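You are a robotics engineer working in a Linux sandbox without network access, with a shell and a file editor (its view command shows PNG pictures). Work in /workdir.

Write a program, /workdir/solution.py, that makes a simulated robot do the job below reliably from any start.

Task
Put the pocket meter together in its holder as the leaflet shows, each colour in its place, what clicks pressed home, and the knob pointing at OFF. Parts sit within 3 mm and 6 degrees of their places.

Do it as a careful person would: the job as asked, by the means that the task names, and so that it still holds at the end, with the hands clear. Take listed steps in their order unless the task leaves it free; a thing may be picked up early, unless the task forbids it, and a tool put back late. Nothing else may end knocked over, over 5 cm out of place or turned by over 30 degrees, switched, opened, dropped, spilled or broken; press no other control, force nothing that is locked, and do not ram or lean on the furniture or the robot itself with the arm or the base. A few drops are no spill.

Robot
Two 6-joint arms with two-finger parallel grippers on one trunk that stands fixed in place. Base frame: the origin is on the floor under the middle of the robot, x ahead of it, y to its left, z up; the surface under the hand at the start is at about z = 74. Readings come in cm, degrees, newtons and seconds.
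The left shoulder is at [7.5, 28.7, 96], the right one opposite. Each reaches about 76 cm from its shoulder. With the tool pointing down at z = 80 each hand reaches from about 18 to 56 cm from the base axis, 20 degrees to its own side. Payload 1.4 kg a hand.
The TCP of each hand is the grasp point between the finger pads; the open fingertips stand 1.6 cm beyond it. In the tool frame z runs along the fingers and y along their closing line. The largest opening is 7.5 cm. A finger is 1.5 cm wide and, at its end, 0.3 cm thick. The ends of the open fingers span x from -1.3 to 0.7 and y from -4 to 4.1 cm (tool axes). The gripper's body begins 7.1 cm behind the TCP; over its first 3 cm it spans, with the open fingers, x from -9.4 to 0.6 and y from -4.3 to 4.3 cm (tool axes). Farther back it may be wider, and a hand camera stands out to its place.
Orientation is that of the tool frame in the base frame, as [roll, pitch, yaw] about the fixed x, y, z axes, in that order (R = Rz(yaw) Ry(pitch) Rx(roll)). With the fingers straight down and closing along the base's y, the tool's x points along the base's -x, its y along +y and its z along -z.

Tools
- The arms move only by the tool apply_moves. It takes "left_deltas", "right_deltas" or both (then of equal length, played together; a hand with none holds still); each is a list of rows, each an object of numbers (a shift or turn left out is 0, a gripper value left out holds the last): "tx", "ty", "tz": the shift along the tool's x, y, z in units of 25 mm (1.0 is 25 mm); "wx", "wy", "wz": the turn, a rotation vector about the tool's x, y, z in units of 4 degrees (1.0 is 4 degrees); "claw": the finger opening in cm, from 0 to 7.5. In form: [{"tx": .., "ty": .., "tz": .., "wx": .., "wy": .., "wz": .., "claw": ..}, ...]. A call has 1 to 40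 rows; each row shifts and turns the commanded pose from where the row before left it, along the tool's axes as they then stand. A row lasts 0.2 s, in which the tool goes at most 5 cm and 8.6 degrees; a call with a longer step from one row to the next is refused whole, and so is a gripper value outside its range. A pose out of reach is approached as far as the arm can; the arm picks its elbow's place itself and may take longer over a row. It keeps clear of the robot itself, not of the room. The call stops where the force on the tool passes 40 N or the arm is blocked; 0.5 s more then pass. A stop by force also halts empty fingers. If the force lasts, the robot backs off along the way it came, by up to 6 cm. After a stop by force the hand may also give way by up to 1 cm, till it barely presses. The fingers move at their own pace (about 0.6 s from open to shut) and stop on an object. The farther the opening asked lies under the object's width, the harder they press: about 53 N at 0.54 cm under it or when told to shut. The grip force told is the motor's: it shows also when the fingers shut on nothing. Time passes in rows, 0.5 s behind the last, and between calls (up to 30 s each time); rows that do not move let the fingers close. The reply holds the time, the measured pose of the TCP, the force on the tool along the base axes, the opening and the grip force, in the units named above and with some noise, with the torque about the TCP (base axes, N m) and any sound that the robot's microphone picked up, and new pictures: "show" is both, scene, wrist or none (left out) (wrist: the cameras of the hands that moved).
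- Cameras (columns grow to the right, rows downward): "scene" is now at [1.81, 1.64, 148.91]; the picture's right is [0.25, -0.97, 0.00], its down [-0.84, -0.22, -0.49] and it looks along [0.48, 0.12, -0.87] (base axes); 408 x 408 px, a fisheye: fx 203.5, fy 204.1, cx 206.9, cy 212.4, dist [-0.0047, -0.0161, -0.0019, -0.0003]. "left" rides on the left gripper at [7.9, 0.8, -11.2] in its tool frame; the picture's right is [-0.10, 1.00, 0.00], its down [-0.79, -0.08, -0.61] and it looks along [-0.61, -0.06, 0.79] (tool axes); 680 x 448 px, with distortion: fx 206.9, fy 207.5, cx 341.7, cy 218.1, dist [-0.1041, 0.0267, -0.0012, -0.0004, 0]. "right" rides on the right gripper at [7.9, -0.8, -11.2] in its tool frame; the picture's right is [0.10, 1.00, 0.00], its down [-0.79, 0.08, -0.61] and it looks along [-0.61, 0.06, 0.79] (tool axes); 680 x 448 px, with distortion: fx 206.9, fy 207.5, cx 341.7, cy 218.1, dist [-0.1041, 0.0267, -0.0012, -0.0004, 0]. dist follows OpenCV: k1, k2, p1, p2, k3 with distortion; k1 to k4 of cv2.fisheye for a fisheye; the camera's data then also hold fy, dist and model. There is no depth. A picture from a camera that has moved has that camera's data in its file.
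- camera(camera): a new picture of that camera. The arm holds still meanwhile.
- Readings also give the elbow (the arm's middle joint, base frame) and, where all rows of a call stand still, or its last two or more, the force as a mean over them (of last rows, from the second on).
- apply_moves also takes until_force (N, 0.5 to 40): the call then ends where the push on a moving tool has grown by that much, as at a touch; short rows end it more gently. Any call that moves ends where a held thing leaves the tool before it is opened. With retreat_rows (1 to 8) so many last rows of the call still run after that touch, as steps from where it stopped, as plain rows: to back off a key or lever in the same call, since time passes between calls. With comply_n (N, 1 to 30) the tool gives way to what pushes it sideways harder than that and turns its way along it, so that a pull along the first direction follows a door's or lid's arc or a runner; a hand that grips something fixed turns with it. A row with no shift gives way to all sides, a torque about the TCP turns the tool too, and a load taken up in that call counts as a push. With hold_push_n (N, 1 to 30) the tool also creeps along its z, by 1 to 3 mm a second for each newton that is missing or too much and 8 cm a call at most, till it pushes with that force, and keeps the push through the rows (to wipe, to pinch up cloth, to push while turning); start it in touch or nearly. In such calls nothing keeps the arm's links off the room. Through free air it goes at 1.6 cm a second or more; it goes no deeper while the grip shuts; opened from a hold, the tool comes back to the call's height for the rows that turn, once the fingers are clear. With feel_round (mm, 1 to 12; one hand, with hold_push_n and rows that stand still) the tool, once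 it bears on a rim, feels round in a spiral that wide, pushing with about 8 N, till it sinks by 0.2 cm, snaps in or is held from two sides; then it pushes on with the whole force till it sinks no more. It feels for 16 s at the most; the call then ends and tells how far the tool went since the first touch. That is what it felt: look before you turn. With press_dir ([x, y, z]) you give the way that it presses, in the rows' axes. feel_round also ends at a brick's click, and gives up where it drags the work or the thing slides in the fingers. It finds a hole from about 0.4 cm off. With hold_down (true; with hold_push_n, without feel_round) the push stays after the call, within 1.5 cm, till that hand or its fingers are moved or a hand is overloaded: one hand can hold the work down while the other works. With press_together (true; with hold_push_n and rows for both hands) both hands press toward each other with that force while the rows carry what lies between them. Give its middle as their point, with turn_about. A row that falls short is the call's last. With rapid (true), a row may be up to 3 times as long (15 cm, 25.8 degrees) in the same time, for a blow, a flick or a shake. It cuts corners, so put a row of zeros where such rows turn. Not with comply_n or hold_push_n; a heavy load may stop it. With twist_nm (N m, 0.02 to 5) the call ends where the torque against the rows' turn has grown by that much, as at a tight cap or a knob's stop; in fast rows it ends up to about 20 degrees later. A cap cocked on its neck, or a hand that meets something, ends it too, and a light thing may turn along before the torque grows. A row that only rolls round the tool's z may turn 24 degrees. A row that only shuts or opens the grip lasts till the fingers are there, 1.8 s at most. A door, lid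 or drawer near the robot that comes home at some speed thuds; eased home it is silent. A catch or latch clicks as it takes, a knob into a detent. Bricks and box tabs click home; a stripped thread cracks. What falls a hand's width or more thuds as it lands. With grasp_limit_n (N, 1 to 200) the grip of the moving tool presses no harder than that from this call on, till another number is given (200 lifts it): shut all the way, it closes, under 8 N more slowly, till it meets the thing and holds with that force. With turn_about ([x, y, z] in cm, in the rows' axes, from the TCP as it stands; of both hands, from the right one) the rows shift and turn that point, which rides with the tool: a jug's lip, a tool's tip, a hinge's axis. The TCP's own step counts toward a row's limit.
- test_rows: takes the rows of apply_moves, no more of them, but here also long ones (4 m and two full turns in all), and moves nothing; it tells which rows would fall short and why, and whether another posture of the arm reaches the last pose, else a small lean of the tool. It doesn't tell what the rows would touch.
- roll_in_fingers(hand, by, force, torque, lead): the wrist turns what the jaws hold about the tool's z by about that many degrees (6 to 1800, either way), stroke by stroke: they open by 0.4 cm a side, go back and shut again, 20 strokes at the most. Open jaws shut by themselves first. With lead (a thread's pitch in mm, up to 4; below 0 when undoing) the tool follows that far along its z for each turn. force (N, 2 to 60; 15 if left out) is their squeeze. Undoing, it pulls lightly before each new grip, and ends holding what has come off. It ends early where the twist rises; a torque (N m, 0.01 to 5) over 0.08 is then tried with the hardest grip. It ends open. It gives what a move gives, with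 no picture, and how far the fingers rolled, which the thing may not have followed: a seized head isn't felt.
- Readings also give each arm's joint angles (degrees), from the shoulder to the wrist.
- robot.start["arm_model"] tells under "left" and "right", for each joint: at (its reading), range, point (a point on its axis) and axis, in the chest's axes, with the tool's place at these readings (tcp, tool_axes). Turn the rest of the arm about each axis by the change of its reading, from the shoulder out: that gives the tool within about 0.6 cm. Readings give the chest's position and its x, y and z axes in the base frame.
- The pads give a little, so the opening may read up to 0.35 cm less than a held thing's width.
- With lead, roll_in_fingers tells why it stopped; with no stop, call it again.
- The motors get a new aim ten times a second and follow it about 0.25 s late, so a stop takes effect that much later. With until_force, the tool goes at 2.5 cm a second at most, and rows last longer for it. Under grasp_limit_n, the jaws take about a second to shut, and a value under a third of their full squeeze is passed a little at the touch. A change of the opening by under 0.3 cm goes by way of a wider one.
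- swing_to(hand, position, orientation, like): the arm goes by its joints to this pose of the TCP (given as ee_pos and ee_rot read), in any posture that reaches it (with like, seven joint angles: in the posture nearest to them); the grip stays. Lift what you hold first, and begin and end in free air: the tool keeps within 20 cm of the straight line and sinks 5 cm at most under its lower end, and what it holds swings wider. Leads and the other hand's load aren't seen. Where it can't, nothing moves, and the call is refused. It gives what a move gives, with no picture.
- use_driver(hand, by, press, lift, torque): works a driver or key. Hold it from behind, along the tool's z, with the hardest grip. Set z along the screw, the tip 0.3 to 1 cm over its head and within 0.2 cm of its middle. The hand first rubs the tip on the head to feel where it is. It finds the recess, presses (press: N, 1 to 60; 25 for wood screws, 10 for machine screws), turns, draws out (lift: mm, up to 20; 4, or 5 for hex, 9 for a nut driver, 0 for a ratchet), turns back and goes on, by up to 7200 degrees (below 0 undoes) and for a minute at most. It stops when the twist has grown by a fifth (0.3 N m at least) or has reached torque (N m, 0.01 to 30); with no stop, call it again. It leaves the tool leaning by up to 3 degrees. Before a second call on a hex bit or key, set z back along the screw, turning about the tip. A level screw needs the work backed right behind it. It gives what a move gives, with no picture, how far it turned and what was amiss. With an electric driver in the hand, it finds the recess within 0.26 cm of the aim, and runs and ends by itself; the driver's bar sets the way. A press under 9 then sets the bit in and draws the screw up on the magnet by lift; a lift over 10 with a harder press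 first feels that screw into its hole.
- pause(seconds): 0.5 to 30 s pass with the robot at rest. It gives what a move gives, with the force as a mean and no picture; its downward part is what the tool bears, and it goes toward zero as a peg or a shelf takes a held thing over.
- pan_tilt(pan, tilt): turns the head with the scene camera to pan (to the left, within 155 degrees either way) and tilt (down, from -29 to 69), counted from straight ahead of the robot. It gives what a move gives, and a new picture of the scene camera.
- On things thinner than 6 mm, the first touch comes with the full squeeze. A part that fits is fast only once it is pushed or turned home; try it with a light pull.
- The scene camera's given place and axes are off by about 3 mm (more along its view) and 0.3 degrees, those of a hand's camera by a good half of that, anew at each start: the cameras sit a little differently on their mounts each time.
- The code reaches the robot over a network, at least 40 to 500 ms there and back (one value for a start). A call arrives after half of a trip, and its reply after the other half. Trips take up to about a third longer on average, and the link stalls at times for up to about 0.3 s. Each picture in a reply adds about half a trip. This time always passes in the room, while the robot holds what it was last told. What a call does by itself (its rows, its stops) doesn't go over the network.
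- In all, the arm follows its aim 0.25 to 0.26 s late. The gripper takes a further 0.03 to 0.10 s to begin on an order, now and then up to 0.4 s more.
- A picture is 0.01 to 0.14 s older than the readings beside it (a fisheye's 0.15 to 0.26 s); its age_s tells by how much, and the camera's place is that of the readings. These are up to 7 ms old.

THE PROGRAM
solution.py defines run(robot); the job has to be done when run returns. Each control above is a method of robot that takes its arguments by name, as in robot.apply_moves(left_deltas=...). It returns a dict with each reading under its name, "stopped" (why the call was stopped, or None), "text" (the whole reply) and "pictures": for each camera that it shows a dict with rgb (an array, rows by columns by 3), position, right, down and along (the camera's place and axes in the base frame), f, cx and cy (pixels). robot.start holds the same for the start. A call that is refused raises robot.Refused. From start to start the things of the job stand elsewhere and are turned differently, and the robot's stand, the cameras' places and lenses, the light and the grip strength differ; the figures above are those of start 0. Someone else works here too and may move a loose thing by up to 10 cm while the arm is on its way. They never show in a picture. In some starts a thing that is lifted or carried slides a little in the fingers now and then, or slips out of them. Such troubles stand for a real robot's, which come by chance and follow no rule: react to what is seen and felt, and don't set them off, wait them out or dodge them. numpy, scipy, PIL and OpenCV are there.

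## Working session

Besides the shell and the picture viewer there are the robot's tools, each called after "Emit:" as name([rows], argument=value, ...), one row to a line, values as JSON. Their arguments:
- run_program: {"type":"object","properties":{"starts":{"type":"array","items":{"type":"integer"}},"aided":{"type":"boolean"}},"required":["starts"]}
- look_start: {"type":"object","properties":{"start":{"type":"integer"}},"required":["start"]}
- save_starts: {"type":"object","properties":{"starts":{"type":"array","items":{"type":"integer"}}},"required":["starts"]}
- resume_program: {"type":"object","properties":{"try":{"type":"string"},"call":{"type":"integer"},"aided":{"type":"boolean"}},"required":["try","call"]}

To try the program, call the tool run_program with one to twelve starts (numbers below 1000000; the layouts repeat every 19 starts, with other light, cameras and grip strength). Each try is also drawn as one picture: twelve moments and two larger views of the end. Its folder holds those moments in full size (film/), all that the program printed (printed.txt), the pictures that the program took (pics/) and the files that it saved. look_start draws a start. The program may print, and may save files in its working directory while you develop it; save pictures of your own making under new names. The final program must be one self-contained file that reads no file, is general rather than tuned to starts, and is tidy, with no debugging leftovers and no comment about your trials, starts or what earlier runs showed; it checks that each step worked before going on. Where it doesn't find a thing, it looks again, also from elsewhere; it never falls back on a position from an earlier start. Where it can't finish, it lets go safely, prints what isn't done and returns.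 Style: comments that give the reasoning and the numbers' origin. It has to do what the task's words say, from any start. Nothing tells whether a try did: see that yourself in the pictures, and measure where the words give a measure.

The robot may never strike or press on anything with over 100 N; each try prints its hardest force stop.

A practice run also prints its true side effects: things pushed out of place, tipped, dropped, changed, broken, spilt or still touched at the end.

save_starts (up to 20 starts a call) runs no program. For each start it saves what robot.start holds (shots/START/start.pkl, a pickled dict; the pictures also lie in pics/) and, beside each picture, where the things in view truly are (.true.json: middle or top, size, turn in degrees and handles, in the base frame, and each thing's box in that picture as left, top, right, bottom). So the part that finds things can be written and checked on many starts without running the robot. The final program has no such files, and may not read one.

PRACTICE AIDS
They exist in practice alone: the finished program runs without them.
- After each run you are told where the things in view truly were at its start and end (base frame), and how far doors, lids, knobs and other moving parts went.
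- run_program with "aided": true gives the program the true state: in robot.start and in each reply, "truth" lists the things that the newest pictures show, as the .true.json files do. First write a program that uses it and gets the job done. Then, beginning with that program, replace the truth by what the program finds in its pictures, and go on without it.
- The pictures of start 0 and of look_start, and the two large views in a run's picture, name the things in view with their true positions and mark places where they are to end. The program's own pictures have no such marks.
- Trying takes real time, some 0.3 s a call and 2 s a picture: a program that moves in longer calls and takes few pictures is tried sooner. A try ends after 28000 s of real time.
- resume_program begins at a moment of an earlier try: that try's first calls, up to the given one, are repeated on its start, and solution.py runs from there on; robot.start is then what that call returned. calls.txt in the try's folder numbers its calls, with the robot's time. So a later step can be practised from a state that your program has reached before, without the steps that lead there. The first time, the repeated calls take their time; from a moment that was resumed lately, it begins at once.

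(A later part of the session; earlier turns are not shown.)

```bash
cd /workdir; cat src/f_bench.py; cat src/b_solids.py
```

```text
# ---------------------------------------------------------------- what lies where

LYING = (0.3, 0.3, 0.02, 0.3, 0.3, 10)                  # doubt about a new pose on a known support
ANYHOW = (0.3, 0.3, 0.15, 12, 12, 12)                   # and on an unknown one
CREEP = np.diag(np.square((0.01, 0.01, 0.001, 0.01, 0.01, 0.1)))       # added between two pictures


class Failure(Exception):
    """A step can't be done."""


def upright_turns(name):
    period = 15 if name in ROUND else 180 if name in TWO_WAY else 360
    return [flat(0, 0, 0, yaw) for yaw in range(0, period, 15)]


def heights(bodies, points, sense=1):
    """The top of the bodies over points, or (sense -1) their underside; infinite beside them."""
    eye = np.r_[points.mean(0)[:2], TABLE + sense * 3000]
    rays = np.c_[points[:, :2], np.full(len(points), TABLE)] - eye
    rays /= np.linalg.norm(rays, axis=1)[:, None]
    return eye[2] + rays[:, 2] * cast(bodies, eye, rays)[0]


def lift_to_rest(shape, T, bodies):
    """By how much a shape must rise to rest on the bodies; it takes the lowest place within 2 mm."""
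    steps = np.arange(-shape.radius, shape.radius, max(0.15, shape.radius / 25))
    points = apply(T, shape.middle) + np.stack(np.meshgrid(steps, steps, [0]), -1).reshape(-1, 3)
    under = heights([(shape, T)], points, -1)
    points, under = points[np.isfinite(under)], under[np.isfinite(under)]
    return min((heights(bodies, points + (x, y, 0)) - under).max() for x in (-0.2, 0, 0.2) for y in (-0.2, 0, 0.2))


class Bench:
    """The things on the table. Its frame is the base frame as the scene camera places the holder."""

    def __init__(self):
        self.things = {'table': Thing('table', flat(40, 0, TABLE))}

    def __getitem__(self, name):
        return self.things[name]

    def but(self, *names):
        return [thing for name, thing in self.things.items() if name not in names and not thing.missed]

    def find_furniture(self, view, name, centre, reach):
        """Holder, parts boards and leaflet stand on the table and roughly face the robot."""
        shape, others = SHAPES[name], self.but(name)
        level = TABLE + shape.middle[2]
        found = hunt(view, bodies_of(others), shape, [flat(0, 0, 0, yaw) for yaw in range(-30, 31, 6)],
                     np.r_[centre[:2], level], reach)
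        if not found:
            return None
        thing = Thing(name, found[0][1], (1, 1, 1e-3, 1e-3, 1e-3, 5))
        adjust(view, [thing], others, rounds=((4, 3), (2, 2)))
        log('furniture', name, found[0][0], thing.score, thing.T[:3, 3], yaw_of(thing.T))  #DBG
        # The scene camera is good to some 3 mm and a degree between neighbouring things.
        thing.spread = np.diag(np.square((0.3, 0.3, 1e-3, 1e-3, 1e-3, 1.5)))
        return thing

    def trust(self, name):
        return self[name].trust if name in self.things and not self[name].missed else 0.0

    def loose(self):
        return [thing for thing in self.but() if thing.name in ON_MAT + ON_TRAY and not thing.seated]

    def set_down(self, view, name, T):
        """Moves a pose along the line of sight until the part rests on what stands fast."""
        shape = SHAPES[name]
        fast = bodies_of(self.but(name, *[thing.name for thing in self.loose()]))
        for _ in range(3):
            sight = apply(T, shape.middle) - view.T[:3, 3]
            T = pose(sight * lift_to_rest(shape, T, fast) / sight[2]) @ T
        return T

    def find(self, view, name, centre, reach):
        """Searches a picture for a part within reach of a point on the table, and enters it."""
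        shape, others = SHAPES[name], self.but(name)
        loose = bodies_of([thing for thing in self.loose() if thing.name != name])
        home = self['tray' if name in ON_TRAY else 'mat']
        found = []
        for merit, T in hunt(view, bodies_of(others), shape, upright_turns(name), np.r_[centre[:2], home.T[2, 3] + 0.8 + shape.middle[2]], reach):
            # Off its own parts board a find has to be twice as clear.
            at_home = (np.abs(apply(inv(home.T), T[:3, 3])) < home.shape.size / 2)[:2].all()
            found.append((merit if at_home else merit / 2, T))
        tried = []
        for merit, T in sorted(found, key=lambda entry: -entry[0])[:20]:
            if len(tried) == 5 or merit < 0.55 * max([m for m, _ in tried], default=0):
                break
            T = self.set_down(view, name, T)
            sight = apply(T, shape.middle) - view.T[:3, 3]
            if cast(loose, view.T[:3, 3], sight[None] / norm(sight))[2][0] < 0 \
                    and all(norm(gap(T, t.T)[:2]) > 0.6 or abs(gap(T, t.T)[5]) > 25 for _, t in tried):
                tried.append((merit, Thing(name, T, LYING)))
                adjust(view, [tried[-1][1]], others, rounds=((4, 3), (2, 2)))
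        if not tried:
            log('find', name, 'nothing')  #DBG
            return False
        merit, best = max(tried, key=lambda entry: entry[1].score + entry[0])
        best = self.settle(view, best)
        log('find', name, 'merit', merit, 'score', best.score, best.points, best.T[:3, 3], yaw_of(best.T), tilt_of(best.T), np.round([(m, t.score) for m, t in tried], 2).tolist())  #DBG
        best.trust = best.score + merit
        if best.score < 0.5 or best.trust < max(0.9, self.trust(name)):
            return False
        self.things[name] = best
        return True

    def settle(self, view, best):
        """Tries whether a part leans on something, or lies the other way round."""
        name, others, level = best.name, self.but(best.name), best
        if best.score < 0.65 and best.points > 80 and name in ON_MAT:
            middle = apply(level.T, level.shape.middle)
            for tilt in ((0, 0), (20, 0), (-20, 0), (0, 20), (0, -20)):
                thing = Thing(name, pose(middle, (*tilt, 0)) @ pose(-middle) @ level.T, ANYHOW)
                adjust(view, [thing], others, rounds=((6, 4), (4, 3)))
                thing = Thing(name, self.set_down(view, name, thing.T), ANYHOW)
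                adjust(view, [thing], others, rounds=((3, 2),))
                if thing.score > max(best.score, level.score + 0.15):
                    best = thing
        if name not in ROUND + TWO_WAY:
            flipped = best.T @ flat(*2 * best.shape.middle[:2], 0, 180)
            around = apply(best.T, best.shape.points)
            if misfit(view, bodies_of(others) + [(best.shape, flipped)], around) < misfit(view, bodies_of(others + [best]), around):
                best = Thing(name, flipped, LYING if tilt_of(flipped) < 3 else ANYHOW)
                adjust(view, [best], others, rounds=((4, 3), (2, 2)))
        return best

    def align(self, view):
        """Coarse: moves the view so that the furniture appears where it stands."""
        best, start = (-1, view.T), view.T
        for name in sorted(FURNITURE, key=lambda name: norm(self[name].T[:3, 3] - start[:3, 3]))[:2]:
            view.T, thing = start, self[name]
            for _, T in hunt(view, bodies_of([self['table']]), thing.shape, [flat(0, 0, 0, yaw_of(thing.T) + a) for a in range(-12, 13, 4)],
                             apply(thing.T, thing.shape.middle), 7)[:1]:
                view.T = thing.T @ inv(T) @ start
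                copies = [Thing(name, self[name].T, (0.2, 0.2, 1e-3, 1e-3, 1e-3, 1)) for name in FURNITURE]
                adjust(view, copies, self.but(*FURNITURE), (view.T, np.diag(np.square((2, 2, 2, 4, 4, 4)))), ((12, 8), (5, 3)))
                best = max(best, (mean_score(copies), view.T), key=lambda entry: entry[0])
        view.T = best[1]

    def look(self, arm):
        """Takes a picture with a hand's camera and corrects the arm, its load and the things in view."""
        view = arm.picture()
        view.T, spread = camera = arm.expect_camera()
        view.riders = [(shape, inv(arm.mount) @ T) for shape, T in arm.bodies()]
        view.balance(bodies_of(self.but()), apply(arm.place(), (0, 0, 4)) * (1, 1, 0) + (0, 0, TABLE))
        near = [thing for thing in self.but('table', 'leaflet')
                if norm(thing.T[:3, 3] - view.T[:3, 3]) < 24 + 2 * thing.shape.radius]
        before = [(thing.T, thing.spread + CREEP * (thing.name != 'holder')) for thing in near]
        # How far the picture may lie from what is expected, in pixels at 20 cm.
        doubt = view.focal[0] * np.sqrt(np.trace(spread[:3, :3]) / 400 + np.radians(1) ** 2 * np.trace(spread[3:, 3:]))
        for coarse in ((doubt > 10), True):
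            view.T = camera[0]
            for thing, (T, thing.spread) in zip(near, before):
                thing.T = T
            if coarse:
                self.align(view)
            adjust(view, near, self.but(*[thing.name for thing in near]), camera,
                   ((9, 6), (4, 3), (2, 2)) if doubt > 3 else ((5, 3), (2, 2)))
            score = mean_score([thing for thing in near if thing.name in FURNITURE or thing.seated])
            log('look', arm.side, 'doubt', doubt, 'score', score, 'off', gap(view.T @ inv(arm.mount), camera[0] @ inv(arm.mount)), {t.name: (round(t.score, 2), t.points) for t in near if t.score < 0.55 and t.points > 9})  #DBG
            if score > 0.4:
                arm.learn(view.T, view.spread)
                self.review(view, [thing for thing in near if thing.name not in FURNITURE])
                return view
        for thing, (T, thing.spread) in zip(near, before):
            thing.T = T
        return None

    def review(self, view, things):
        """Looks for parts that are not where they were: first nudged, then moved by up to 11 cm."""
        for old in things:
            if old.score > 0.5 or old.points < 25:
                continue
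            if old.seated:
                thing = Thing(old.name, old.T, (0.1, 0.1, 0.2, 2, 2, 2))
                adjust(view, [thing], self.but(old.name), rounds=((5, 3), (2, 2)))
                log('review seated', old.name, old.score, thing.score, gap(thing.T, old.T))  #DBG
                if thing.score > max(0.55, old.score + 0.12):
                    old.T, old.spread = thing.T, thing.spread
                continue
            thing = Thing(old.name, old.T, LYING if tilt_of(old.T) < 3 else ANYHOW)
            adjust(view, [thing], self.but(old.name), rounds=((7, 4), (3, 2)))
            thing = self.settle(view, thing)
            log('review', old.name, old.score, thing.score, gap(thing.T, old.T))  #DBG
            if thing.score > max(0.55, old.score + 0.1):
                thing.trust, self.things[old.name] = old.trust, thing
            elif old.score < 0.33:
                old.missed = True
                self.find(view, old.name, old.T[:3, 3], 11)

    def fit_load(self, view, arm, sigma):
        """Measures the held part against the camera. Gives it as a thing in the tool's frame."""
        tool, riders = view.T @ inv(arm.mount), view.riders
        thing = Thing(arm.held.name, tool @ arm.grip)
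        axes = block_diag(tool[:3, :3], tool[:3, :3])
        thing.spread = axes @ np.diag(np.square(sigma)) @ axes.T
        view.riders = riders[:3]
        adjust(view, [thing], self.but(), rounds=((6, 4), (3, 2), (2,)) if max(sigma) > 3 else ((3, 2), (2,)))
        view.riders, thing.T = riders, inv(tool) @ thing.T
        return thing


def mean_score(things):
    return sum(thing.score * thing.points for thing in things) / max(sum(thing.points for thing in things), 30)


# ---------------------------------------------------------------- shapes made of convex solids

class Solid:
    """The convex hull of some points, with a colour. A solid that is not `traced` only hides and
    backs other things; its own edges are not used for measuring."""

    def __init__(self, points, colour, traced=True):
        self.points = np.asarray(points, float)
        self.colour = np.asarray(colour, float)
        hull = ConvexHull(self.points)
        self.planes = hull.equations[np.unique(hull.equations.round(5) + 0.0, axis=0, return_index=True)[1]]
        self.middle = (self.points.min(0) + self.points.max(0)) / 2
        self.radius = np.linalg.norm(self.points - self.middle, axis=1).max()
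        normals = hull.equations[:, :3]
        self.edges = [np.r_[self.points[face[k - 1]], self.points[face[k - 2]], normals[i], normals[j]]
                      for i, face in enumerate(hull.simplices) for k, j in enumerate(hull.neighbors[i])
                      if traced and j > i and normals[i] @ normals[j] < 0.9995]


def box(x0, x1, y0, y1, z0, z1, colour, traced=True):
    return Solid([(x, y, z) for x in (x0, x1) for y in (y0, y1) for z in (z0, z1)], colour, traced)


def slab(x, y, long, wide, z0, z1, colour, traced=True):
    return box(x - long / 2, x + long / 2, y - wide / 2, y + wide / 2, z0, z1, colour, traced)


def round_(x, y, profile, colour, traced=True, frame=np.eye(4)):
    """A solid of revolution about z from (diameter, height) pairs; 24 sides are round to 0.4 %."""
    a = np.radians(np.arange(0, 360, 15))
    rings = [np.c_[x + 0.503 * d * np.cos(a), y + 0.503 * d * np.sin(a), np.full(24, z)] for d, z in profile]
    return Solid(apply(frame, np.vstack(rings)), colour, traced)


def disc(x, y, diameter, z0, z1, colour, traced=True, frame=np.eye(4)):
    return round_(x, y, [(diameter, z0), (diameter, z1)], colour, traced, frame)


class Shape:
    def __init__(self, solids):
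        self.solids = solids
        self.edges = np.array([e for s in solids for e in s.edges]).reshape(-1, 4, 3)
        self.owner = np.array([i for i, s in enumerate(solids) for _ in s.edges], int)  #DBG
        self.points = np.vstack([s.points for s in solids])
        self.size = np.ptp(self.points, axis=0)
        self.middle = self.points.min(0) + self.size / 2
        self.radius = np.linalg.norm(self.points - self.middle, axis=1).max()
        self.middles = np.array([s.middle for s in solids])
        self.radii = np.array([s.radius for s in solids])


def cast(bodies, eye, rays):
    """Follows unit rays from the eye into (shape, pose) bodies: distance, colour and body hit."""
    depth = np.full(len(rays), np.inf)
    colour = np.full((len(rays), 3), np.nan)
    which = np.full(len(rays), -1)
    for index, (shape, T) in enumerate(bodies):
        origin, local = apply(inv(T), eye), rays @ T[:3, :3]
        towards = shape.middles - origin
        reach = (towards ** 2).sum(1) - shape.radii ** 2
        near = towards @ local.T > np.where(reach > 0, np.sqrt(np.abs(reach)), -np.inf)[:, None]
        for solid, mask in zip(shape.solids, near):
            ids = np.flatnonzero(mask)
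            if not len(ids):
                continue
            slope = solid.planes[:, :3] @ local[ids].T + 1e-12
            t = -(solid.planes[:, :3] @ origin + solid.planes[:, 3])[:, None] / slope
            entries = np.where(slope < 0, t, -np.inf)
            entry = entries.max(0)
            hit = (entry > 0) & (entry < np.where(slope > 0, t, np.inf).min(0)) & (entry < depth[ids])
            ids = ids[hit]
            up = solid.planes[entries[:, hit].argmax(0), :3] @ T[2, :3]
            # The light comes from above: upright faces show at about 0.6 of a level one's value.
            colour[ids] = solid.colour * (0.6 + 0.4 * np.maximum(up, -0.3))[:, None]
            depth[ids], which[ids] = entry[hit], index
    return depth, colour, which
```

```bash
cd /workdir; cat src/c_models.py
```

```text
# ---------------------------------------------------------------- the things
# Sizes are those of the kit, measured in close pictures. Each thing's frame lies in the middle of
# its underside, with its axes as in the finished meter: x to the display's end, y to the left.

TABLE = 74.0
BLUE, GREY, SLATE, STEEL = (100, 124, 138), (144, 146, 142), (105, 110, 104), (165, 167, 170)
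PURPLE, CREAM, GREEN, PALE_GREEN = (76, 63, 110), (200, 195, 177), (50, 118, 52), (140, 155, 131)
BLACK, WHITE, RED, ORANGE = (48, 49, 49), (222, 220, 216), (175, 50, 44), (213, 138, 58)
YELLOW, GOLD, BRASS, PAPER = (202, 160, 52), (170, 160, 85), (160, 145, 100), (250, 250, 240)
DULL_WHITE = (170, 170, 158)
SIDES = (-1, 1)
RING = (2.0, -5.55)
FILM = 0.004        # the thickness given to print and paint


def ring(x, y, outer, inner, z, colour, ground):
    return [disc(x, y, outer, z, z + FILM, colour), disc(x, y, inner, z, z + 1.5 * FILM, ground)]


def bore(x, y, diameter, z, colour):
    """A hole, as the dark spot that it makes in the face at z."""
    return disc(x, y, diameter, z, z + 2 * FILM, 0.4 * np.array(colour))


def fence(x0, x1, half, thick, z0, z1, colour):
    """Four walls, given by their outer faces."""
    return [box(x0, x1, s * half, s * (half - thick), z0, z1, colour) for s in SIDES] \
        + [box(x, x + s * thick, -half, half, z0, z1, colour) for x, s in ((x0, 1), (x1, -1))]


def bevelled(x0, x1, y0, y1, z0, z1, bevel, colour):
    corners = [(x, y, z) for x in ((x0, 1), (x1, -1)) for y in ((y0, 1), (y1, -1)) for z in ((z0, 1), (z1, -1))]
    return Solid([[v + s * bevel * (k != free) for k, (v, s) in enumerate(corner)]
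                  for corner in corners for free in range(3)], colour)


def holder_shape():
    """The holder with the back shell in it; its frame lies on the table."""
    plate, floor = 0.5, 0.81
    solids = [slab(0, 0, 18.12, 9.92, 0, plate, STEEL), slab(0, 0, 16.3, 5.9, plate, floor, PURPLE)]
    solids += fence(-8.2, 8.2, 3.0, 0.3, plate, 2.8, PURPLE)
    solids += fence(-7.9, 7.9, 2.7, 0.18, floor, 3.05, PURPLE)
    for s in SIDES:
        solids += [box(x0, x1, s * 3.05, s * 3.74, plate, 1.49, CREAM)
                   for x0, x1 in ((-8.95, -6.24), (-1.2, 1.2), (6.24, 8.95))]
        solids += [box(s * 8.25, s * 8.95, y0, y1, plate, 1.49, CREAM)
                   for y0, y1 in ((-3.05, -1.44), (-0.8, 0.8), (1.44, 3.05))]
        solids += [box(x - 0.51, x + 0.51, s * 1.81, s * 2.6, floor, 2.62, PURPLE) for x in (-7.2, 1.4, 7.2)]
        solids += [box(x - 0.1, x + 0.1, s * 1.41, s * 2.6, floor, 1.49, PURPLE) for x in (-4.52, -1.48)]
        solids += [part for t in SIDES for part in ring(t * 5.24, s * 4.4, 0.77, 0.46, plate, BLACK, STEEL)]
        solids += [slab(-3.0 + s * 0.62, -2.04, 0.55, 0.45, floor, floor + FILM, CREAM)]
    solids += [slab(-3.0, 0.26, 2.32, 4.02, floor, floor + FILM, CREAM),
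               slab(-3.0, 0.26, 2.32 - 0.25, 4.02 - 0.25, floor, floor + 2 * FILM, PURPLE)]
    return Shape(solids)


def board_shape():
    top = 0.16
    solids = [slab(0, 0, 15.33, 4.95, 0, top, GREEN),
              slab(-3.4, 0, 1.16, 0.63, top, 0.34, BLACK),
              round_(0.6, 0, [(0.68, top), (0.68, 1.0), (0.56, 1.11)], SLATE)]
    solids += fence(2.76, 5.63, 2.45, 0.17, top, 0.51, WHITE)
    for k, (outer, inner) in enumerate(((3.03, 2.74), (2.4, 2.13), (1.81, 1.48))):
        solids += ring(0.6, 0, outer, inner, top + k * FILM, GOLD, GREEN)
    for s, colour in ((1, WHITE), (-1, ORANGE)):
        solids += [slab(6.6, s * 1.3, 0.94, 0.94, top, 0.91, BLACK),
                   disc(6.6, s * 1.3, 0.37, 0.91, 1.51, SLATE),
                   slab(-3.39, s * 1.3, 1.42, 1.23, top, top + FILM, colour),
                   disc(-6.58, s * 1.31, 0.56, top, 2.6, YELLOW), bore(-6.58, s * 1.31, 0.31, 2.6, BLACK)]
        for t in SIDES:
            x = -3.39 + t * 1.29
            solids += [slab(x, s * 1.3, 0.6, 0.71, top, 0.56, BRASS),
                       slab(-3.39 + t * 1.74, s * 1.3, 0.1, 0.59, top, 0.98, BRASS)]
            solids += [slab(x, s * 1.3 + u * 0.44, 0.6, 0.12, top, 1.12, BRASS) for u in SIDES]
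    return Shape(solids)


def front_shape():
    top = 1.8
    solids = [slab(0, 0, 16.4, 6.0, 0, top, CREAM), bore(0.58, 0, 0.85, top, BLACK),
              box(3.35, 5.0, -1.85, 1.85, top, top + FILM, BLACK, False),
              disc(2.29, 0, 0.3, top, top + FILM, RED)]
    for s, colour in ((1, BLACK), (-1, RED)):
        solids += ring(-6.6, s * 1.3, 2.17, 1.72, top, colour, CREAM)
        solids += [bore(-6.6, s * 1.3, 0.85, top, BLACK), bore(6.58, s * 1.3, 1.19, top, BLACK)]
    return Shape(solids)


def mat_shape():
    """The grey parts board, with the fuses' cradles and the ring that the knob stands in."""
    top = 0.8
    solids = [bevelled(-11.5, 11.5, -9.2, 9.2, -0.2, top, 0.13, GREY)]
    solids += [slab(-8.2 + s * 1.2, y, 0.48, 1.16, top, top + 0.76, BLACK) for s in SIDES for y in (2.0, 6.0)]
    solids += [Solid([apply(flat(*RING, 0, a + b), (r, 0, z)) for b in (0, 30) for r in (0.52, 1.0) for z in (top, top + 0.76)],
                     BLACK) for a in range(0, 360, 30)]
    return Shape(solids)


def tray_shape():
    """The black parts board; the circuit board lies on two rails."""
    return Shape([bevelled(-10, 10, -7.6, 7.6, -0.2, 0.8, 0.13, BLACK)]
                 + [slab(s * 4.0, -4.5, 0.8, 4.0, 0.8, 1.8, BLACK, False) for s in SIDES])


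def fuse_shape(colour):
    lying = pose((0, 0, 0.31), (0, 90, 0))
    return Shape([disc(0, 0, 0.6, -1.0, 1.0, colour, frame=lying)]
                 + [disc(0, 0, 0.6, s * 1.0, s * 1.6, STEEL, frame=lying) for s in SIDES])


def battery_shape():
    """Its terminals point to -y."""
    return Shape([bevelled(-1.31, 1.31, -1.14, 2.45, 0, 1.68, 0.13, RED),
                  bevelled(-1.31, 1.31, -2.03, -1.14, 0, 1.68, 0.13, BLACK)]
                 + [disc(s * 0.6, 0, 0.58, 2.0, 2.45, STEEL, frame=pose((0, 0, 0.85), (90, 0, 0))) for s in SIDES])


def button_shape(colour):
    return Shape([round_(0, 0, [(1.08, 0), (1.08, 1.21), (0.81, 1.38)], colour)])


def collar_shape(colour):
    return Shape([disc(0, 0, 1.56, 0, 0.98, colour), bore(0, 0, 0.97, 0.98, colour)])


def knob_shape():
    """The arrow points along x."""
    top = 2.18
    return Shape([round_(0, 0, [(0.55, 0), (0.75, 0.12), (0.75, 0.68)], PURPLE), disc(0, 0, 2.88, 0.68, 1.08, PURPLE),
                  bevelled(-1.4, 1.4, -0.45, 0.45, 0.9, top, 0.17, PURPLE),
                  Solid([(x, y, z) for x, y in ((1.31, 0), (0.29, 0.29), (0.29, -0.29)) for z in (top, top + FILM)], WHITE)])


# A shut finger's sections at tip, knee and root, in the tool's frame: z, x from, x to, y from, y to.
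FINGER = np.array([(1.5, -0.62, 0.59, 0.0, 0.27), (-1.14, -2.9, 0.57, 0.06, 0.75), (-5.99, -5.49, 0.53, 0.37, 2.81)])


def finger_shape(side):
    return Shape([Solid([(x, side * y, z) for z, x0, x1, y0, y1 in pair for x in (x0, x1) for y in (y0, y1)], BLACK)
                  for pair in (FINGER[:2], FINGER[1:])])


SHAPES = {
    1: finger_shape(1), -1: finger_shape(-1),
    'palm': Shape([box(-9.4, 0.9, -6.5, 6.5, -12.0, -6.0, BLACK, False)]),
    'table': Shape([box(-24, 40, -29.5, 80, -3, 0, BLUE, False)]),
    'leaflet': Shape([Solid([(x, s * 21.2, z) for x, z in ((-8.3, 0), (8.3, 0), (0, 26.6)) for s in SIDES], PAPER)]),
    'holder': holder_shape(), 'mat': mat_shape(), 'tray': tray_shape(),
    'battery': battery_shape(), 'board': board_shape(), 'front shell': front_shape(), 'knob': knob_shape(),
    'white fuse': fuse_shape(WHITE), 'orange fuse': fuse_shape(ORANGE),
    'white button': button_shape(WHITE), 'black button': button_shape(BLACK),
    'black collar': collar_shape(BLACK), 'red collar': collar_shape(RED),
    'rotor': Shape([disc(0, 0, 3.17, 0, 0.36, YELLOW), disc(0, 0, 1.55, 0.36, 1.32, YELLOW), bore(0, 0, 0.97, 1.32, YELLOW)]),
    'display': Shape([slab(0, 0, 2.4, 4.4, 0, 1.16, DULL_WHITE), slab(0, 0, 2.26, 4.3, 1.16, 1.39, PALE_GREEN)]),
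}
FURNITURE = ('holder', 'mat', 'tray')
ON_TRAY = ('board', 'front shell')
# Big things come first, so that a small one is not seen in a piece of a big one of its colour.
ON_MAT = ('battery', 'rotor', 'knob', 'display', 'orange fuse', 'white fuse', 'black collar', 'red collar',
          'black button', 'white button')
ROUND = ('rotor', 'black collar', 'red collar', 'black button', 'white button')
TWO_WAY = ('display', 'orange fuse', 'white fuse')      # the same after half a turn
```

```bash
cd /workdir; cat src/d_vision.py; cat dev/harness.py dev/lg.sh dev/ins.py dev/cmds.py dev/pics.py
```

```text
# ---------------------------------------------------------------- pictures

# Brightness and two colour differences; these weigh more, as shade and glare change them less.
CHANNELS = np.array([[0.33, 0.34, 0.33], [0.8, -0.8, 0.0], [-0.4, -0.4, 0.8]], np.float32)
DAMPED = np.array([0.5, 1, 1], np.float32)
ACROSS = np.arange(-3.75, 4, 0.5)       # where, in pixels, an edge's expected profile is sampled


class View:
    """One picture, its lens, and the camera's pose (right, down, along), first as it was read."""

    def __init__(self, picture):
        self.rgb = np.asarray(picture['rgb'], np.float32)
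        self.image = self.rgb @ CHANNELS.T
        self.focal = np.array([picture['f'], picture.get('fy', picture['f'])])
        self.centre = np.array([picture['cx'], picture['cy']])
        self.dist = np.asarray(picture['dist'], float)
        self.fisheye = picture['model'] == 'fisheye'
        self.T = np.eye(4)
        self.T[:3, :3] = Rotation.from_matrix(np.c_[picture['right'], picture['down'], picture['along']]).as_matrix()
        self.T[:3, 3] = picture['position']
        self.riders = []        # (shape, pose in the camera's frame) of what moves with the camera

    def riding(self):
        return [(shape, self.T @ T) for shape, T in self.riders]

    def balance(self, bodies, about):
        """Takes out exposure and colour cast, going by what should be seen within 18 cm of a point."""
        steps = np.linspace(-18, 18, 25)
        points = about + np.array([(x, y, 0) for x in steps for y in steps])
        pixels = self.project(points)
        pixels = pixels[self.shows(pixels)]
        if len(pixels) > 40:
            _, colours, which = cast(bodies + self.riding(), self.T[:3, 3], self.rays(pixels))
            bright = (which < len(bodies)) & (np.nan_to_num(colours).min(1) > 75)
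            if bright.sum() > 20:
                self.rgb = self.rgb / np.median(self.sample(self.rgb, pixels[None])[0, bright] / colours[bright], axis=0)
                self.rgb = self.rgb.astype(np.float32)
                self.image = self.rgb @ CHANNELS.T

    def bend(self, n):
        x, y = n[..., 0], n[..., 1]
        r2 = x * x + y * y
        if self.fisheye:
            angle = np.arctan(np.sqrt(r2) + 1e-9)
            return n * (angle * np.polyval([*self.dist[::-1], 1], angle ** 2) / (np.sqrt(r2) + 1e-9))[..., None]
        k1, k2, p1, p2, k3 = self.dist
        scale = 1 + r2 * (k1 + r2 * (k2 + r2 * k3))
        return np.stack([x * scale + 2 * p1 * x * y + p2 * (r2 + 2 * x * x),
                         y * scale + 2 * p2 * x * y + p1 * (r2 + 2 * y * y)], -1)

    def project(self, points):
        local = apply(inv(self.T), points)
        return self.bend(local[..., :2] / np.maximum(local[..., 2:], 0.05)) * self.focal + self.centre

    def rays(self, pixels):
        K = np.array([[self.focal[0], 0, self.centre[0]], [0, self.focal[1], self.centre[1]], [0, 0, 1]])
        pixels = np.asarray(pixels, float).reshape(-1, 1, 2)
        if self.fisheye:
            n = cv2.fisheye.undistortPoints(pixels, K, self.dist)
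        else:
            n = cv2.undistortPointsIter(pixels, K, self.dist, None, None, (cv2.TERM_CRITERIA_COUNT, 15, 0))
        rays = np.c_[n.reshape(-1, 2), np.ones(len(n))] @ self.T[:3, :3].T
        return rays / np.linalg.norm(rays, axis=1)[:, None]

    def on_level(self, pixels, z):
        rays = self.rays(pixels)
        return self.T[:3, 3] + rays * ((z - self.T[2, 3]) / rays[:, 2])[:, None]

    def shows(self, pixels, margin=4):
        """Inside the picture, and not in the hand cameras' far corners, which are smeared."""
        size = np.array(self.rgb.shape[1::-1])
        return ((pixels > margin) & (pixels < size - 1 - margin)).all(-1) \
            & (np.linalg.norm((pixels - self.centre) / self.focal, axis=-1) < 1.45)

    def sample(self, image, pixels):
        """Values at a two-dimensional array of pixels."""
        return cv2.remap(image, pixels.astype(np.float32), None, cv2.INTER_LINEAR, borderMode=cv2.BORDER_REPLICATE)


class Trace:
    """Points on those edges of bodies[index] that a view should show, each with the change of
    colour that is expected across it."""

    def __init__(self, view, bodies, index):
        shape, T = bodies[index]
        eye = view.T[:3, 3]
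        a, b, n1, n2 = shape.edges.transpose(1, 0, 2)
        to_eye = apply(inv(T), eye) - a
        front1, front2 = (to_eye * n1).sum(1) > 0, (to_eye * n2).sum(1) > 0
        outline_or_crease = (front1 != front2) | (front1 & ((n1 * n2).sum(1) < 0.8))
        length = np.linalg.norm(b - a, axis=1) * view.focal[0] / np.linalg.norm(to_eye, axis=1)
        ends = np.cumsum(length * outline_or_crease)
        spacing = max(1.5, np.sqrt(ends[-1]) / 12)      # pixels; big things need no dense trace
        marks = np.arange(spacing / 2, ends[-1], spacing)
        edge = np.searchsorted(ends, marks)
        points = b[edge] + (a - b)[edge] * ((ends[edge] - marks) / length[edge])[:, None]
        world = apply(T, points)
        pixels = view.project(world)
        along = view.project(apply(T, points + 1e-3 * (b - a)[edge])) - pixels
        normal = np.c_[-along[:, 1], along[:, 0]] / (np.linalg.norm(along, axis=1)[:, None] + 1e-12)
        distance = np.linalg.norm(world - eye, axis=1)
        keep = np.flatnonzero(view.shows(pixels))
        keep = keep[cast(bodies, eye, (world[keep] - eye) / distance[keep, None])[0] > distance[keep] - 0.03]
        self.profile = np.zeros((0, len(ACROSS) - 1, 3))
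        if len(keep):
            spots = pixels[keep, None] + normal[keep, None] * ACROSS[:, None]
            colours = cast(bodies, eye, view.rays(spots))[1].reshape(len(keep), -1, 3)
            self.profile = np.nan_to_num(np.diff(colours @ CHANNELS.T, axis=1))
        clear = np.linalg.norm(self.profile[:, len(ACROSS) // 2 - 1], axis=1) > 12
        keep, self.profile = keep[clear], self.profile[clear]
        self.view, self.points, self.normal, self.pixels = view, points[keep], normal[keep], pixels[keep]
        self.edge = edge[keep]; self.solid = shape.owner[self.edge]  #DBG

    def respond(self, T, reach):
        """Slides each expected profile across its edge, in half pixels to +-reach. Gives the shifts
        and how strongly the picture answers (1: just as expected)."""
        shifts = np.arange(-2 * reach, 2 * reach + 1) / 2
        self.pixels = self.view.project(apply(T, self.points))
        if not len(self.points):
            return shifts, np.zeros((0, len(shifts)))
        steps = np.arange(ACROSS[0] - reach, ACROSS[-1] + reach + 0.1, 0.5)
        seen = self.view.sample(self.view.image, self.pixels[:, None] + self.normal[:, None] * steps[:, None])
        taps = self.profile * np.exp(-0.5 * ((ACROSS[1:] - 0.25) / 2.0) ** 2)[:, None]

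        def slide(change):
            windows = np.lib.stride_tricks.sliding_window_view(change, taps.shape[1], axis=1)
            return gaussian_filter1d(np.einsum('nsck,nkc->ns', windows, taps), 1.0, axis=1, mode='nearest')

        # The same done to the expected profile, blurred as the lens does (about 0.8 px), gives the
        # answer's proper height, and how far neighbouring edges pull its peak aside.
        ideal = slide(gaussian_filter1d(np.pad(self.profile, ((0, 0), (4, 4), (0, 0))), 1.6, axis=1))
        self.strength = np.sqrt(np.maximum(ideal[:, 4], 1e-6))
        self.pull = 0.5 * peak_between(ideal[:, 3], ideal[:, 4], ideal[:, 5])
        return shifts, slide(np.diff(seen, axis=1)) / self.strength[:, None] ** 2

    def measure(self, T, reach):
        """Finds each edge within reach: sets where it lies along its normal, and its weight."""
        shifts, answer = self.respond(T, reach)
        self.found = self.weight = self.answer = np.zeros(len(answer))
        if not len(answer):
            return
        inner = answer[:, 1:-1]
        peaks = (inner > answer[:, :-2]) & (inner >= answer[:, 2:])
        merit = np.where(peaks, np.minimum(inner, 1.0 + 0.1 * inner) * np.exp(-(shifts[1:-1] / reach) ** 2), 0)
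        best, rows = merit.argmax(1) + 1, np.arange(len(answer))
        shift = shifts[best] + 0.5 * peak_between(*(answer[rows, best + k] for k in (-1, 0, 1))) - self.pull
        self.found = (self.pixels * self.normal).sum(1) + shift
        self.answer = np.where(merit.max(1) > 0, answer[rows, best], 0)
        # Edges of under about 30 grey levels (strength 13) count for less; so do weak answers.
        self.weight = np.clip(self.answer * self.strength / 13, 0, 1) ** 2 * np.clip(self.answer * 3 - 0.45, 0, 1)

    def misses(self, T):
        return self.found - (self.view.project(apply(T, self.points)) * self.normal).sum(1)

    def slopes(self, T, about):
        """Pixels along each normal for a shift (cm) of the body and a turn (degrees) about a point."""
        world = apply(T, self.points)
        pixels = self.view.project(world)
        shift = np.stack([((self.view.project(world + 1e-3 * e) - pixels) * self.normal).sum(1) / 1e-3
                          for e in np.eye(3)], 1)
        return np.c_[shift, np.radians(np.cross(world - about, shift))]

    def score(self, T):
        """The share of the expected edges that the picture shows within about half a pixel."""
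        self.measure(T, 2)
        if len(self.points) < 6:
            return 0.0
        weight = np.minimum(self.strength / 20, 1)
        good = np.clip(self.answer * 2, 0, 1) * np.exp(-0.5 * (self.misses(T) / 0.7) ** 2)
        return float(good @ weight / weight.sum())


def peak_between(left, middle, right):
    """The top of a parabola through three values, in steps from the middle one."""
    return np.clip(0.5 * (right - left) / np.maximum(2 * middle - left - right, 1e-9), -1.5, 1.5)


class Thing:
    """Something of known shape, with its pose and the covariance of that (cm, degrees)."""

    def __init__(self, name, T, sigma=(1e-3,) * 6):
        self.name, self.shape, self.T = name, SHAPES[name], T
        self.spread = np.diag(np.square(sigma))
        if name in ROUND:
            self.spread[5, 5] = 1e-6
        self.score, self.points = 0.0, 0        # how well the last picture showed it, on how many edge points
        self.trust = 0.0                        # how clearly it was found: 0.9 will do, 1.2 is beyond doubt
        self.seated = self.missed = False


def bodies_of(things):
    return [(thing.shape, thing.T) for thing in things]


def adjust(view, things, scenery, camera=None, rounds=((6, 4), (3, 2, 2))):
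    """Fits things to their edges by robust least squares, each held to its pose by its spread, and
    the view too if camera gives a pose and a spread for it. Sets new poses, spreads and scores."""
    movers = things + [view] * bool(camera)
    priors = [(thing.T, thing.spread) for thing in things] + [camera] * bool(camera)
    stiff = block_diag(*[np.linalg.inv(spread) for _, spread in priors])
    for reaches in rounds:
        bodies = bodies_of(things + scenery) + view.riding()
        traces = [Trace(view, bodies, i) for i in range(len(things))]
        for reach in reaches:
            for trace, thing in zip(traces, things):
                trace.measure(thing.T, reach)
            J = block_diag(*[trace.slopes(thing.T, thing.T[:3, 3]) for trace, thing in zip(traces, things)])
            if camera:
                J = np.c_[J, -np.vstack([trace.slopes(thing.T, view.T[:3, 3]) for trace, thing in zip(traces, things)])]
            miss = np.concatenate([trace.misses(thing.T) for trace, thing in zip(traces, things)])
            weight = np.concatenate([trace.weight for trace in traces])
            off = np.concatenate([gap(mover.T, T) for mover, (T, _) in zip(movers, priors)])
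            step = np.zeros(len(off))
            for width in np.geomspace(reach, max(0.4, reach / 6), 6):
                # Neighbouring points err together, so each counts as if it were good to 0.6 px only.
                w = weight / (1 + ((miss - J @ step) / width) ** 2) ** 2 / 0.6 ** 2
                information = J.T @ (J * w[:, None]) + stiff
                step = np.linalg.solve(information, J.T @ (w * miss) - stiff @ off)
            for mover, own in zip(movers, step.reshape(-1, 6)):
                mover.T = nudge(mover.T, own)
    spread = np.linalg.inv(information)
    for i, mover in enumerate(movers):
        mover.spread = spread[6 * i:6 * i + 6, 6 * i:6 * i + 6]
    for trace, thing in zip(traces, things):
        thing.score, thing.points = trace.score(thing.T), len(trace.points)


def misfit(view, bodies, around):
    """How badly the bodies' colours match the picture, over a grid that covers some points."""
    pixels = view.project(around)
    steps = [np.linspace(low, high, 50) for low, high in zip(pixels.min(0), pixels.max(0))]
    pixels = np.stack(np.meshgrid(*steps), -1).reshape(-1, 2)
    colours = cast(bodies + view.riding(), view.T[:3, 3], view.rays(pixels))[1] @ CHANNELS.T
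    apart = np.linalg.norm((view.sample(view.image, pixels[None])[0] - colours) * DAMPED, axis=1)
    return np.nansum(np.minimum(apart, 80) * view.shows(pixels))


def hunt(view, known, shape, turns, centre, reach):
    """Looks within reach of a point for spots that the shape, turned in one of the given ways,
    explains better than the known bodies do. Gives (merit, pose), best first; the pose is only
    known up to a shift along the line of sight."""
    eye = view.T[:3, 3]
    distance = norm(centre - eye)
    cell = max(0.8 * distance / view.focal[0], shape.radius / 22)
    half = int((shape.radius + shape.size[2] * 0.5) / cell) + 3
    span = int(reach / cell)
    steps = cell * np.arange(-span - half, span + half + 1)
    grid = centre + np.stack(np.meshgrid(steps, steps, [0], indexing='ij'), -1)[:, :, 0]
    rays = (grid - eye) / np.linalg.norm(grid - eye, axis=-1, keepdims=True)
    pixels = view.project(grid)
    depth, expected, _ = cast(known + view.riding(), eye, rays.reshape(-1, 3))
    depth = depth.reshape(grid.shape[:2])
    usable = view.shows(pixels) & (depth > 0.6 * np.linalg.norm(grid - eye, axis=-1))
    if shape.size[2] < 10:      # only tall things show against the unknown room
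        usable &= np.isfinite(depth)
    seen, expected = view.sample(view.rgb, pixels), np.nan_to_num(expected, nan=128).reshape(grid.shape)
    if shape.radius < 4:
        # Shade and glare are what a small thing's surroundings have in common; hidden spots vote both ways.
        light = np.where(usable[..., None], 100 * seen / (expected + 1), 100 + 50 * (-1) ** np.arange(len(grid))[:, None])
        seen = seen * 100 / cv2.medianBlur(light.clip(55, 160).astype(np.uint8), 4 * half + 1)
    seen = seen @ CHANNELS.T * DAMPED
    unexplained = np.linalg.norm(seen - expected @ CHANNELS.T * DAMPED, axis=-1)
    palette = np.unique([s.colour * shade for s in shape.solids for shade in (1, 0.6)], axis=0) @ CHANNELS.T * DAMPED
    apart = np.linalg.norm(seen - palette[:, None, None], axis=-1)
    gains = ((unexplained - apart) / (unexplained + apart + 6) * usable).astype(np.float32)     # 6: the grain
    promise = cv2.blur(np.maximum(gains.max(0), 0), (max(2, int(shape.size[:2].min() / cell)),) * 2)

    # The shape looks about the same all over a tile that is a third of the distance wide.
    found = []
    tiles = np.array_split(np.arange(half, half + 2 * span + 1), int(6 * reach / distance) + 1)
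    for rows, columns in ((r, c) for r in tiles for c in tiles):
        if promise[np.ix_(rows, columns)].max() < 0.12:
            continue
        i, j = rows[len(rows) // 2], columns[len(columns) // 2]
        window = np.s_[rows[0] - half:rows[-1] + half + 1, columns[0] - half:columns[-1] + half + 1]
        patch = rays[i - half:i + half + 1, j - half:j + half + 1]
        for turn in turns:
            colours = cast([(shape, pose(grid[i, j]) @ turn @ pose(-shape.middle))], eye, patch.reshape(-1, 3))[1]
            inside = np.isfinite(colours[:, 0]).reshape(patch.shape[:2]).astype(np.float32)
            nearest = np.linalg.norm(np.nan_to_num(colours) @ CHANNELS.T * DAMPED - palette[:, None], axis=-1).argmin(0)
            masks = {k: inside * (nearest == k).reshape(inside.shape) for k in np.unique(nearest[inside.ravel() > 0])}
            # Each colour should gain where the shape has it, and lose just outside the outline.
            outside = 1 - cv2.dilate(inside, np.ones((3, 3)))
            rims = {k: cv2.blur(mask, (7, 7)) * outside for k, mask in masks.items()}
            rim_size = sum(rim.sum() for rim in rims.values())
            merit = sum(cv2.matchTemplate(gains[k][window], masks[k] / inside.sum() - 0.6 * rims[k] / rim_size, cv2.TM_CCORR)
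                        for k in masks)
            for a, b in np.argwhere((merit >= cv2.dilate(merit, np.ones((7, 7)))) & (merit > 0.2)):
                found.append((float(merit[a, b]), pose(grid[rows[a], columns[b]]) @ turn @ pose(-shape.middle)))
    return sorted(found, key=lambda entry: -entry[0])


# ---------------------------------------------------------------- development harness
import os, pickle, time, json, sys, traceback
np.set_printoptions(suppress=True, linewidth=220, precision=2)
cv2.setNumThreads(1)
class Rec:
    """Counts and records the calls."""
    def __init__(s, robot, n=0):
        s.robot, s.start, s.Refused, s.n, s.t = robot, robot.start, robot.Refused, n, 0
        s.f = open('calls.pkl', 'wb'); s.dump('start', {}, robot.start)
    def dump(s, name, kw, r):
        r = dict(r)
        if r.get('pictures'): r['pictures'] = {c: {k: v for k, v in p.items() if k != 'rgb'} for c, p in r['pictures'].items()}
        pickle.dump((s.n, name, kw, r), s.f); s.f.flush()
    def __getattr__(s, name):
        if name.startswith('_'): raise AttributeError(name)
        def call(**kw):
            try: r = getattr(s.robot, name)(**kw)
            except s.Refused as e:
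                log('REFUSED', name, e); raise
            s.n += 1; s.t = r.get('t', s.t); s.dump(name, kw, r)
            if r.get('stopped'): log('STOPPED', r['stopped'])
            extra = {k: r[k] for k in r if k not in s.start and 'joints allow' not in k and 'mean force' not in k}
            if extra and name not in ('test_rows', 'camera'): log('EXTRA', extra)
            return r
        return call
REC = None
def log(*a):
    with open('log.txt', 'a') as f:
        print(f'[{REC.n} {REC.t:.0f}s cpu{time.process_time():.0f}]' if REC else '', *[round(x, 2) if isinstance(x, float) else x for x in a], file=f)
def start_number(): return int(os.getcwd().split('start')[-1].split('_')[0])
#!/bin/bash
# lg.sh run pattern [from call]
grep -E "$2" /workdir/runs/$1*/log.txt | sed -E 's/ cpu[0-9]+//; s/np.float64//g; s/  */ /g; s/\[ /[/g; s/ \]/]/g; s/\b0\.([0-9])/.\1/g' | awk -v f="${3:-0}" '{n=substr($1,2)+0; if(n>=f) print}' | cut -c1-${W:-170}
import re,sys,glob
def nums(s): return [float(x) for x in re.findall(r'-?\d+\.?\d*(?:e-?\d+)?',s)]
rows={}
for d in sorted(glob.glob(f'/workdir/runs/{sys.argv[1]}*')):
    cur=None
    for l in open(d+'/log.txt'):
        b=l.split(']',1)[1].strip() if l.startswith('[') else ''
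        if b.startswith('PLAN'):
            name=re.match(r'PLAN (.*?) (True|False)',b); cur=[d.split('start')[1], b.split("'")[1][0]+re.search(r"'lean', (-?\d+)",b).group(1)]; n=name.group(1)+('' if name.group(2)=='True' else ' relay'); k=0; rows.setdefault(n,[]).append(cur)
        elif b.startswith('over'): k+=1
        elif re.match(r'(in|press\d+|rest|felt \d+s) \[',b):
            tag=b.split(' [')[0]; v=nums(b.split('[')[1])
            cur.append((f'{k}h ' if tag=='in' else '')+tag.replace('press','p')+(f'({v[0]*10:.1f},{v[1]*10:.1f},{v[2]*10:.1f})' if tag[0] in 'irf' else f'({v[2]*10:.1f})')+('*' if b.endswith('True') else ''))
        elif b.startswith('text'):
            t=b.lower(); cur.append('<'+re.sub(r"[\[\]']",'',t[5:])[:int(sys.argv[2]) if len(sys.argv)>2 else 60]+'>')
        elif b.startswith('SEAT'):
            v=nums(b.split('[')[1]); cur.append(f'S{nums(b.split("[")[0])[0]}({v[0]*10:.1f},{v[1]*10:.1f},{v[2]*10:.1f};{v[3]:.0f},{v[4]:.0f})')
for n,r in rows.items():
    print('==',n)
    for c in r: print(' ',' '.join(c))
exec(open('/workdir/dev/lib.py').read())
def history(run):
    """per moving call: n, side, t, list of commanded q per row, q read before, q read after"""
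    out=[]; aim={}; last={}
    for n,name,kw,r in calls(run):
        if 'left_ee_pos' not in r: continue
        q={s:inverse(1 if s=='left' else -1,tool(r,s)) for s in('left','right')}
        if name=='swing_to':
            T=np.eye(4); T[:3,:3]=Rotation.from_euler('xyz',kw['orientation'],degrees=True).as_matrix(); T[:3,3]=kw['position']; aim[kw['hand']]=T
        if name=='apply_moves':
            s='left' if 'left_deltas' in kw else 'right'; sg=1 if s=='left' else -1
            if aim.get(s) is not None:
                qs=[inverse(sg,aim[s])]
                for w in kw[s+'_deltas']:
                    aim[s]=aim[s]@pose(2.5*np.array([w['tx'],w['ty'],w['tz']]),4*np.array([w['wx'],w['wy'],w['wz']])); qs.append(inverse(sg,aim[s]))
                if 'hold_push_n' in kw or r['stopped']: aim[s]=None
                else: out.append(dict(n=n,side=s,t=r['t'],cmd=np.array(qs),q0=last[s],q1=q[s],run=run,F=r[s+'_contact_force']))
        last=q
    return out
def tagged(run):
    tags={}
    for l in open(glob.glob(f'/workdir/runs/{run}*')[0]+'/log.txt'):
        if l.startswith('['):
            n=int(l[1:].split()[0]); tags.setdefault(n,[]).append(l.split(']',1)[1].split()[0])
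    h=history(run)
    for c in h: c['tags']=tags.get(c['n'],[])
    return h
exec(open('/workdir/dev/lib.py').read())
run=sys.argv[1]; p=pictures(run); ns=[int(a) for a in sys.argv[2:]]; ims=[]
for n in ns:
    im=p[n][1]['rgb'][::-1,::-1][150:400,215:465]; ims.append(cv2.resize(im,None,fx=2,fy=2,interpolation=cv2.INTER_CUBIC))
sheet(ims,min(3,len(ims)),labels=ns)
```

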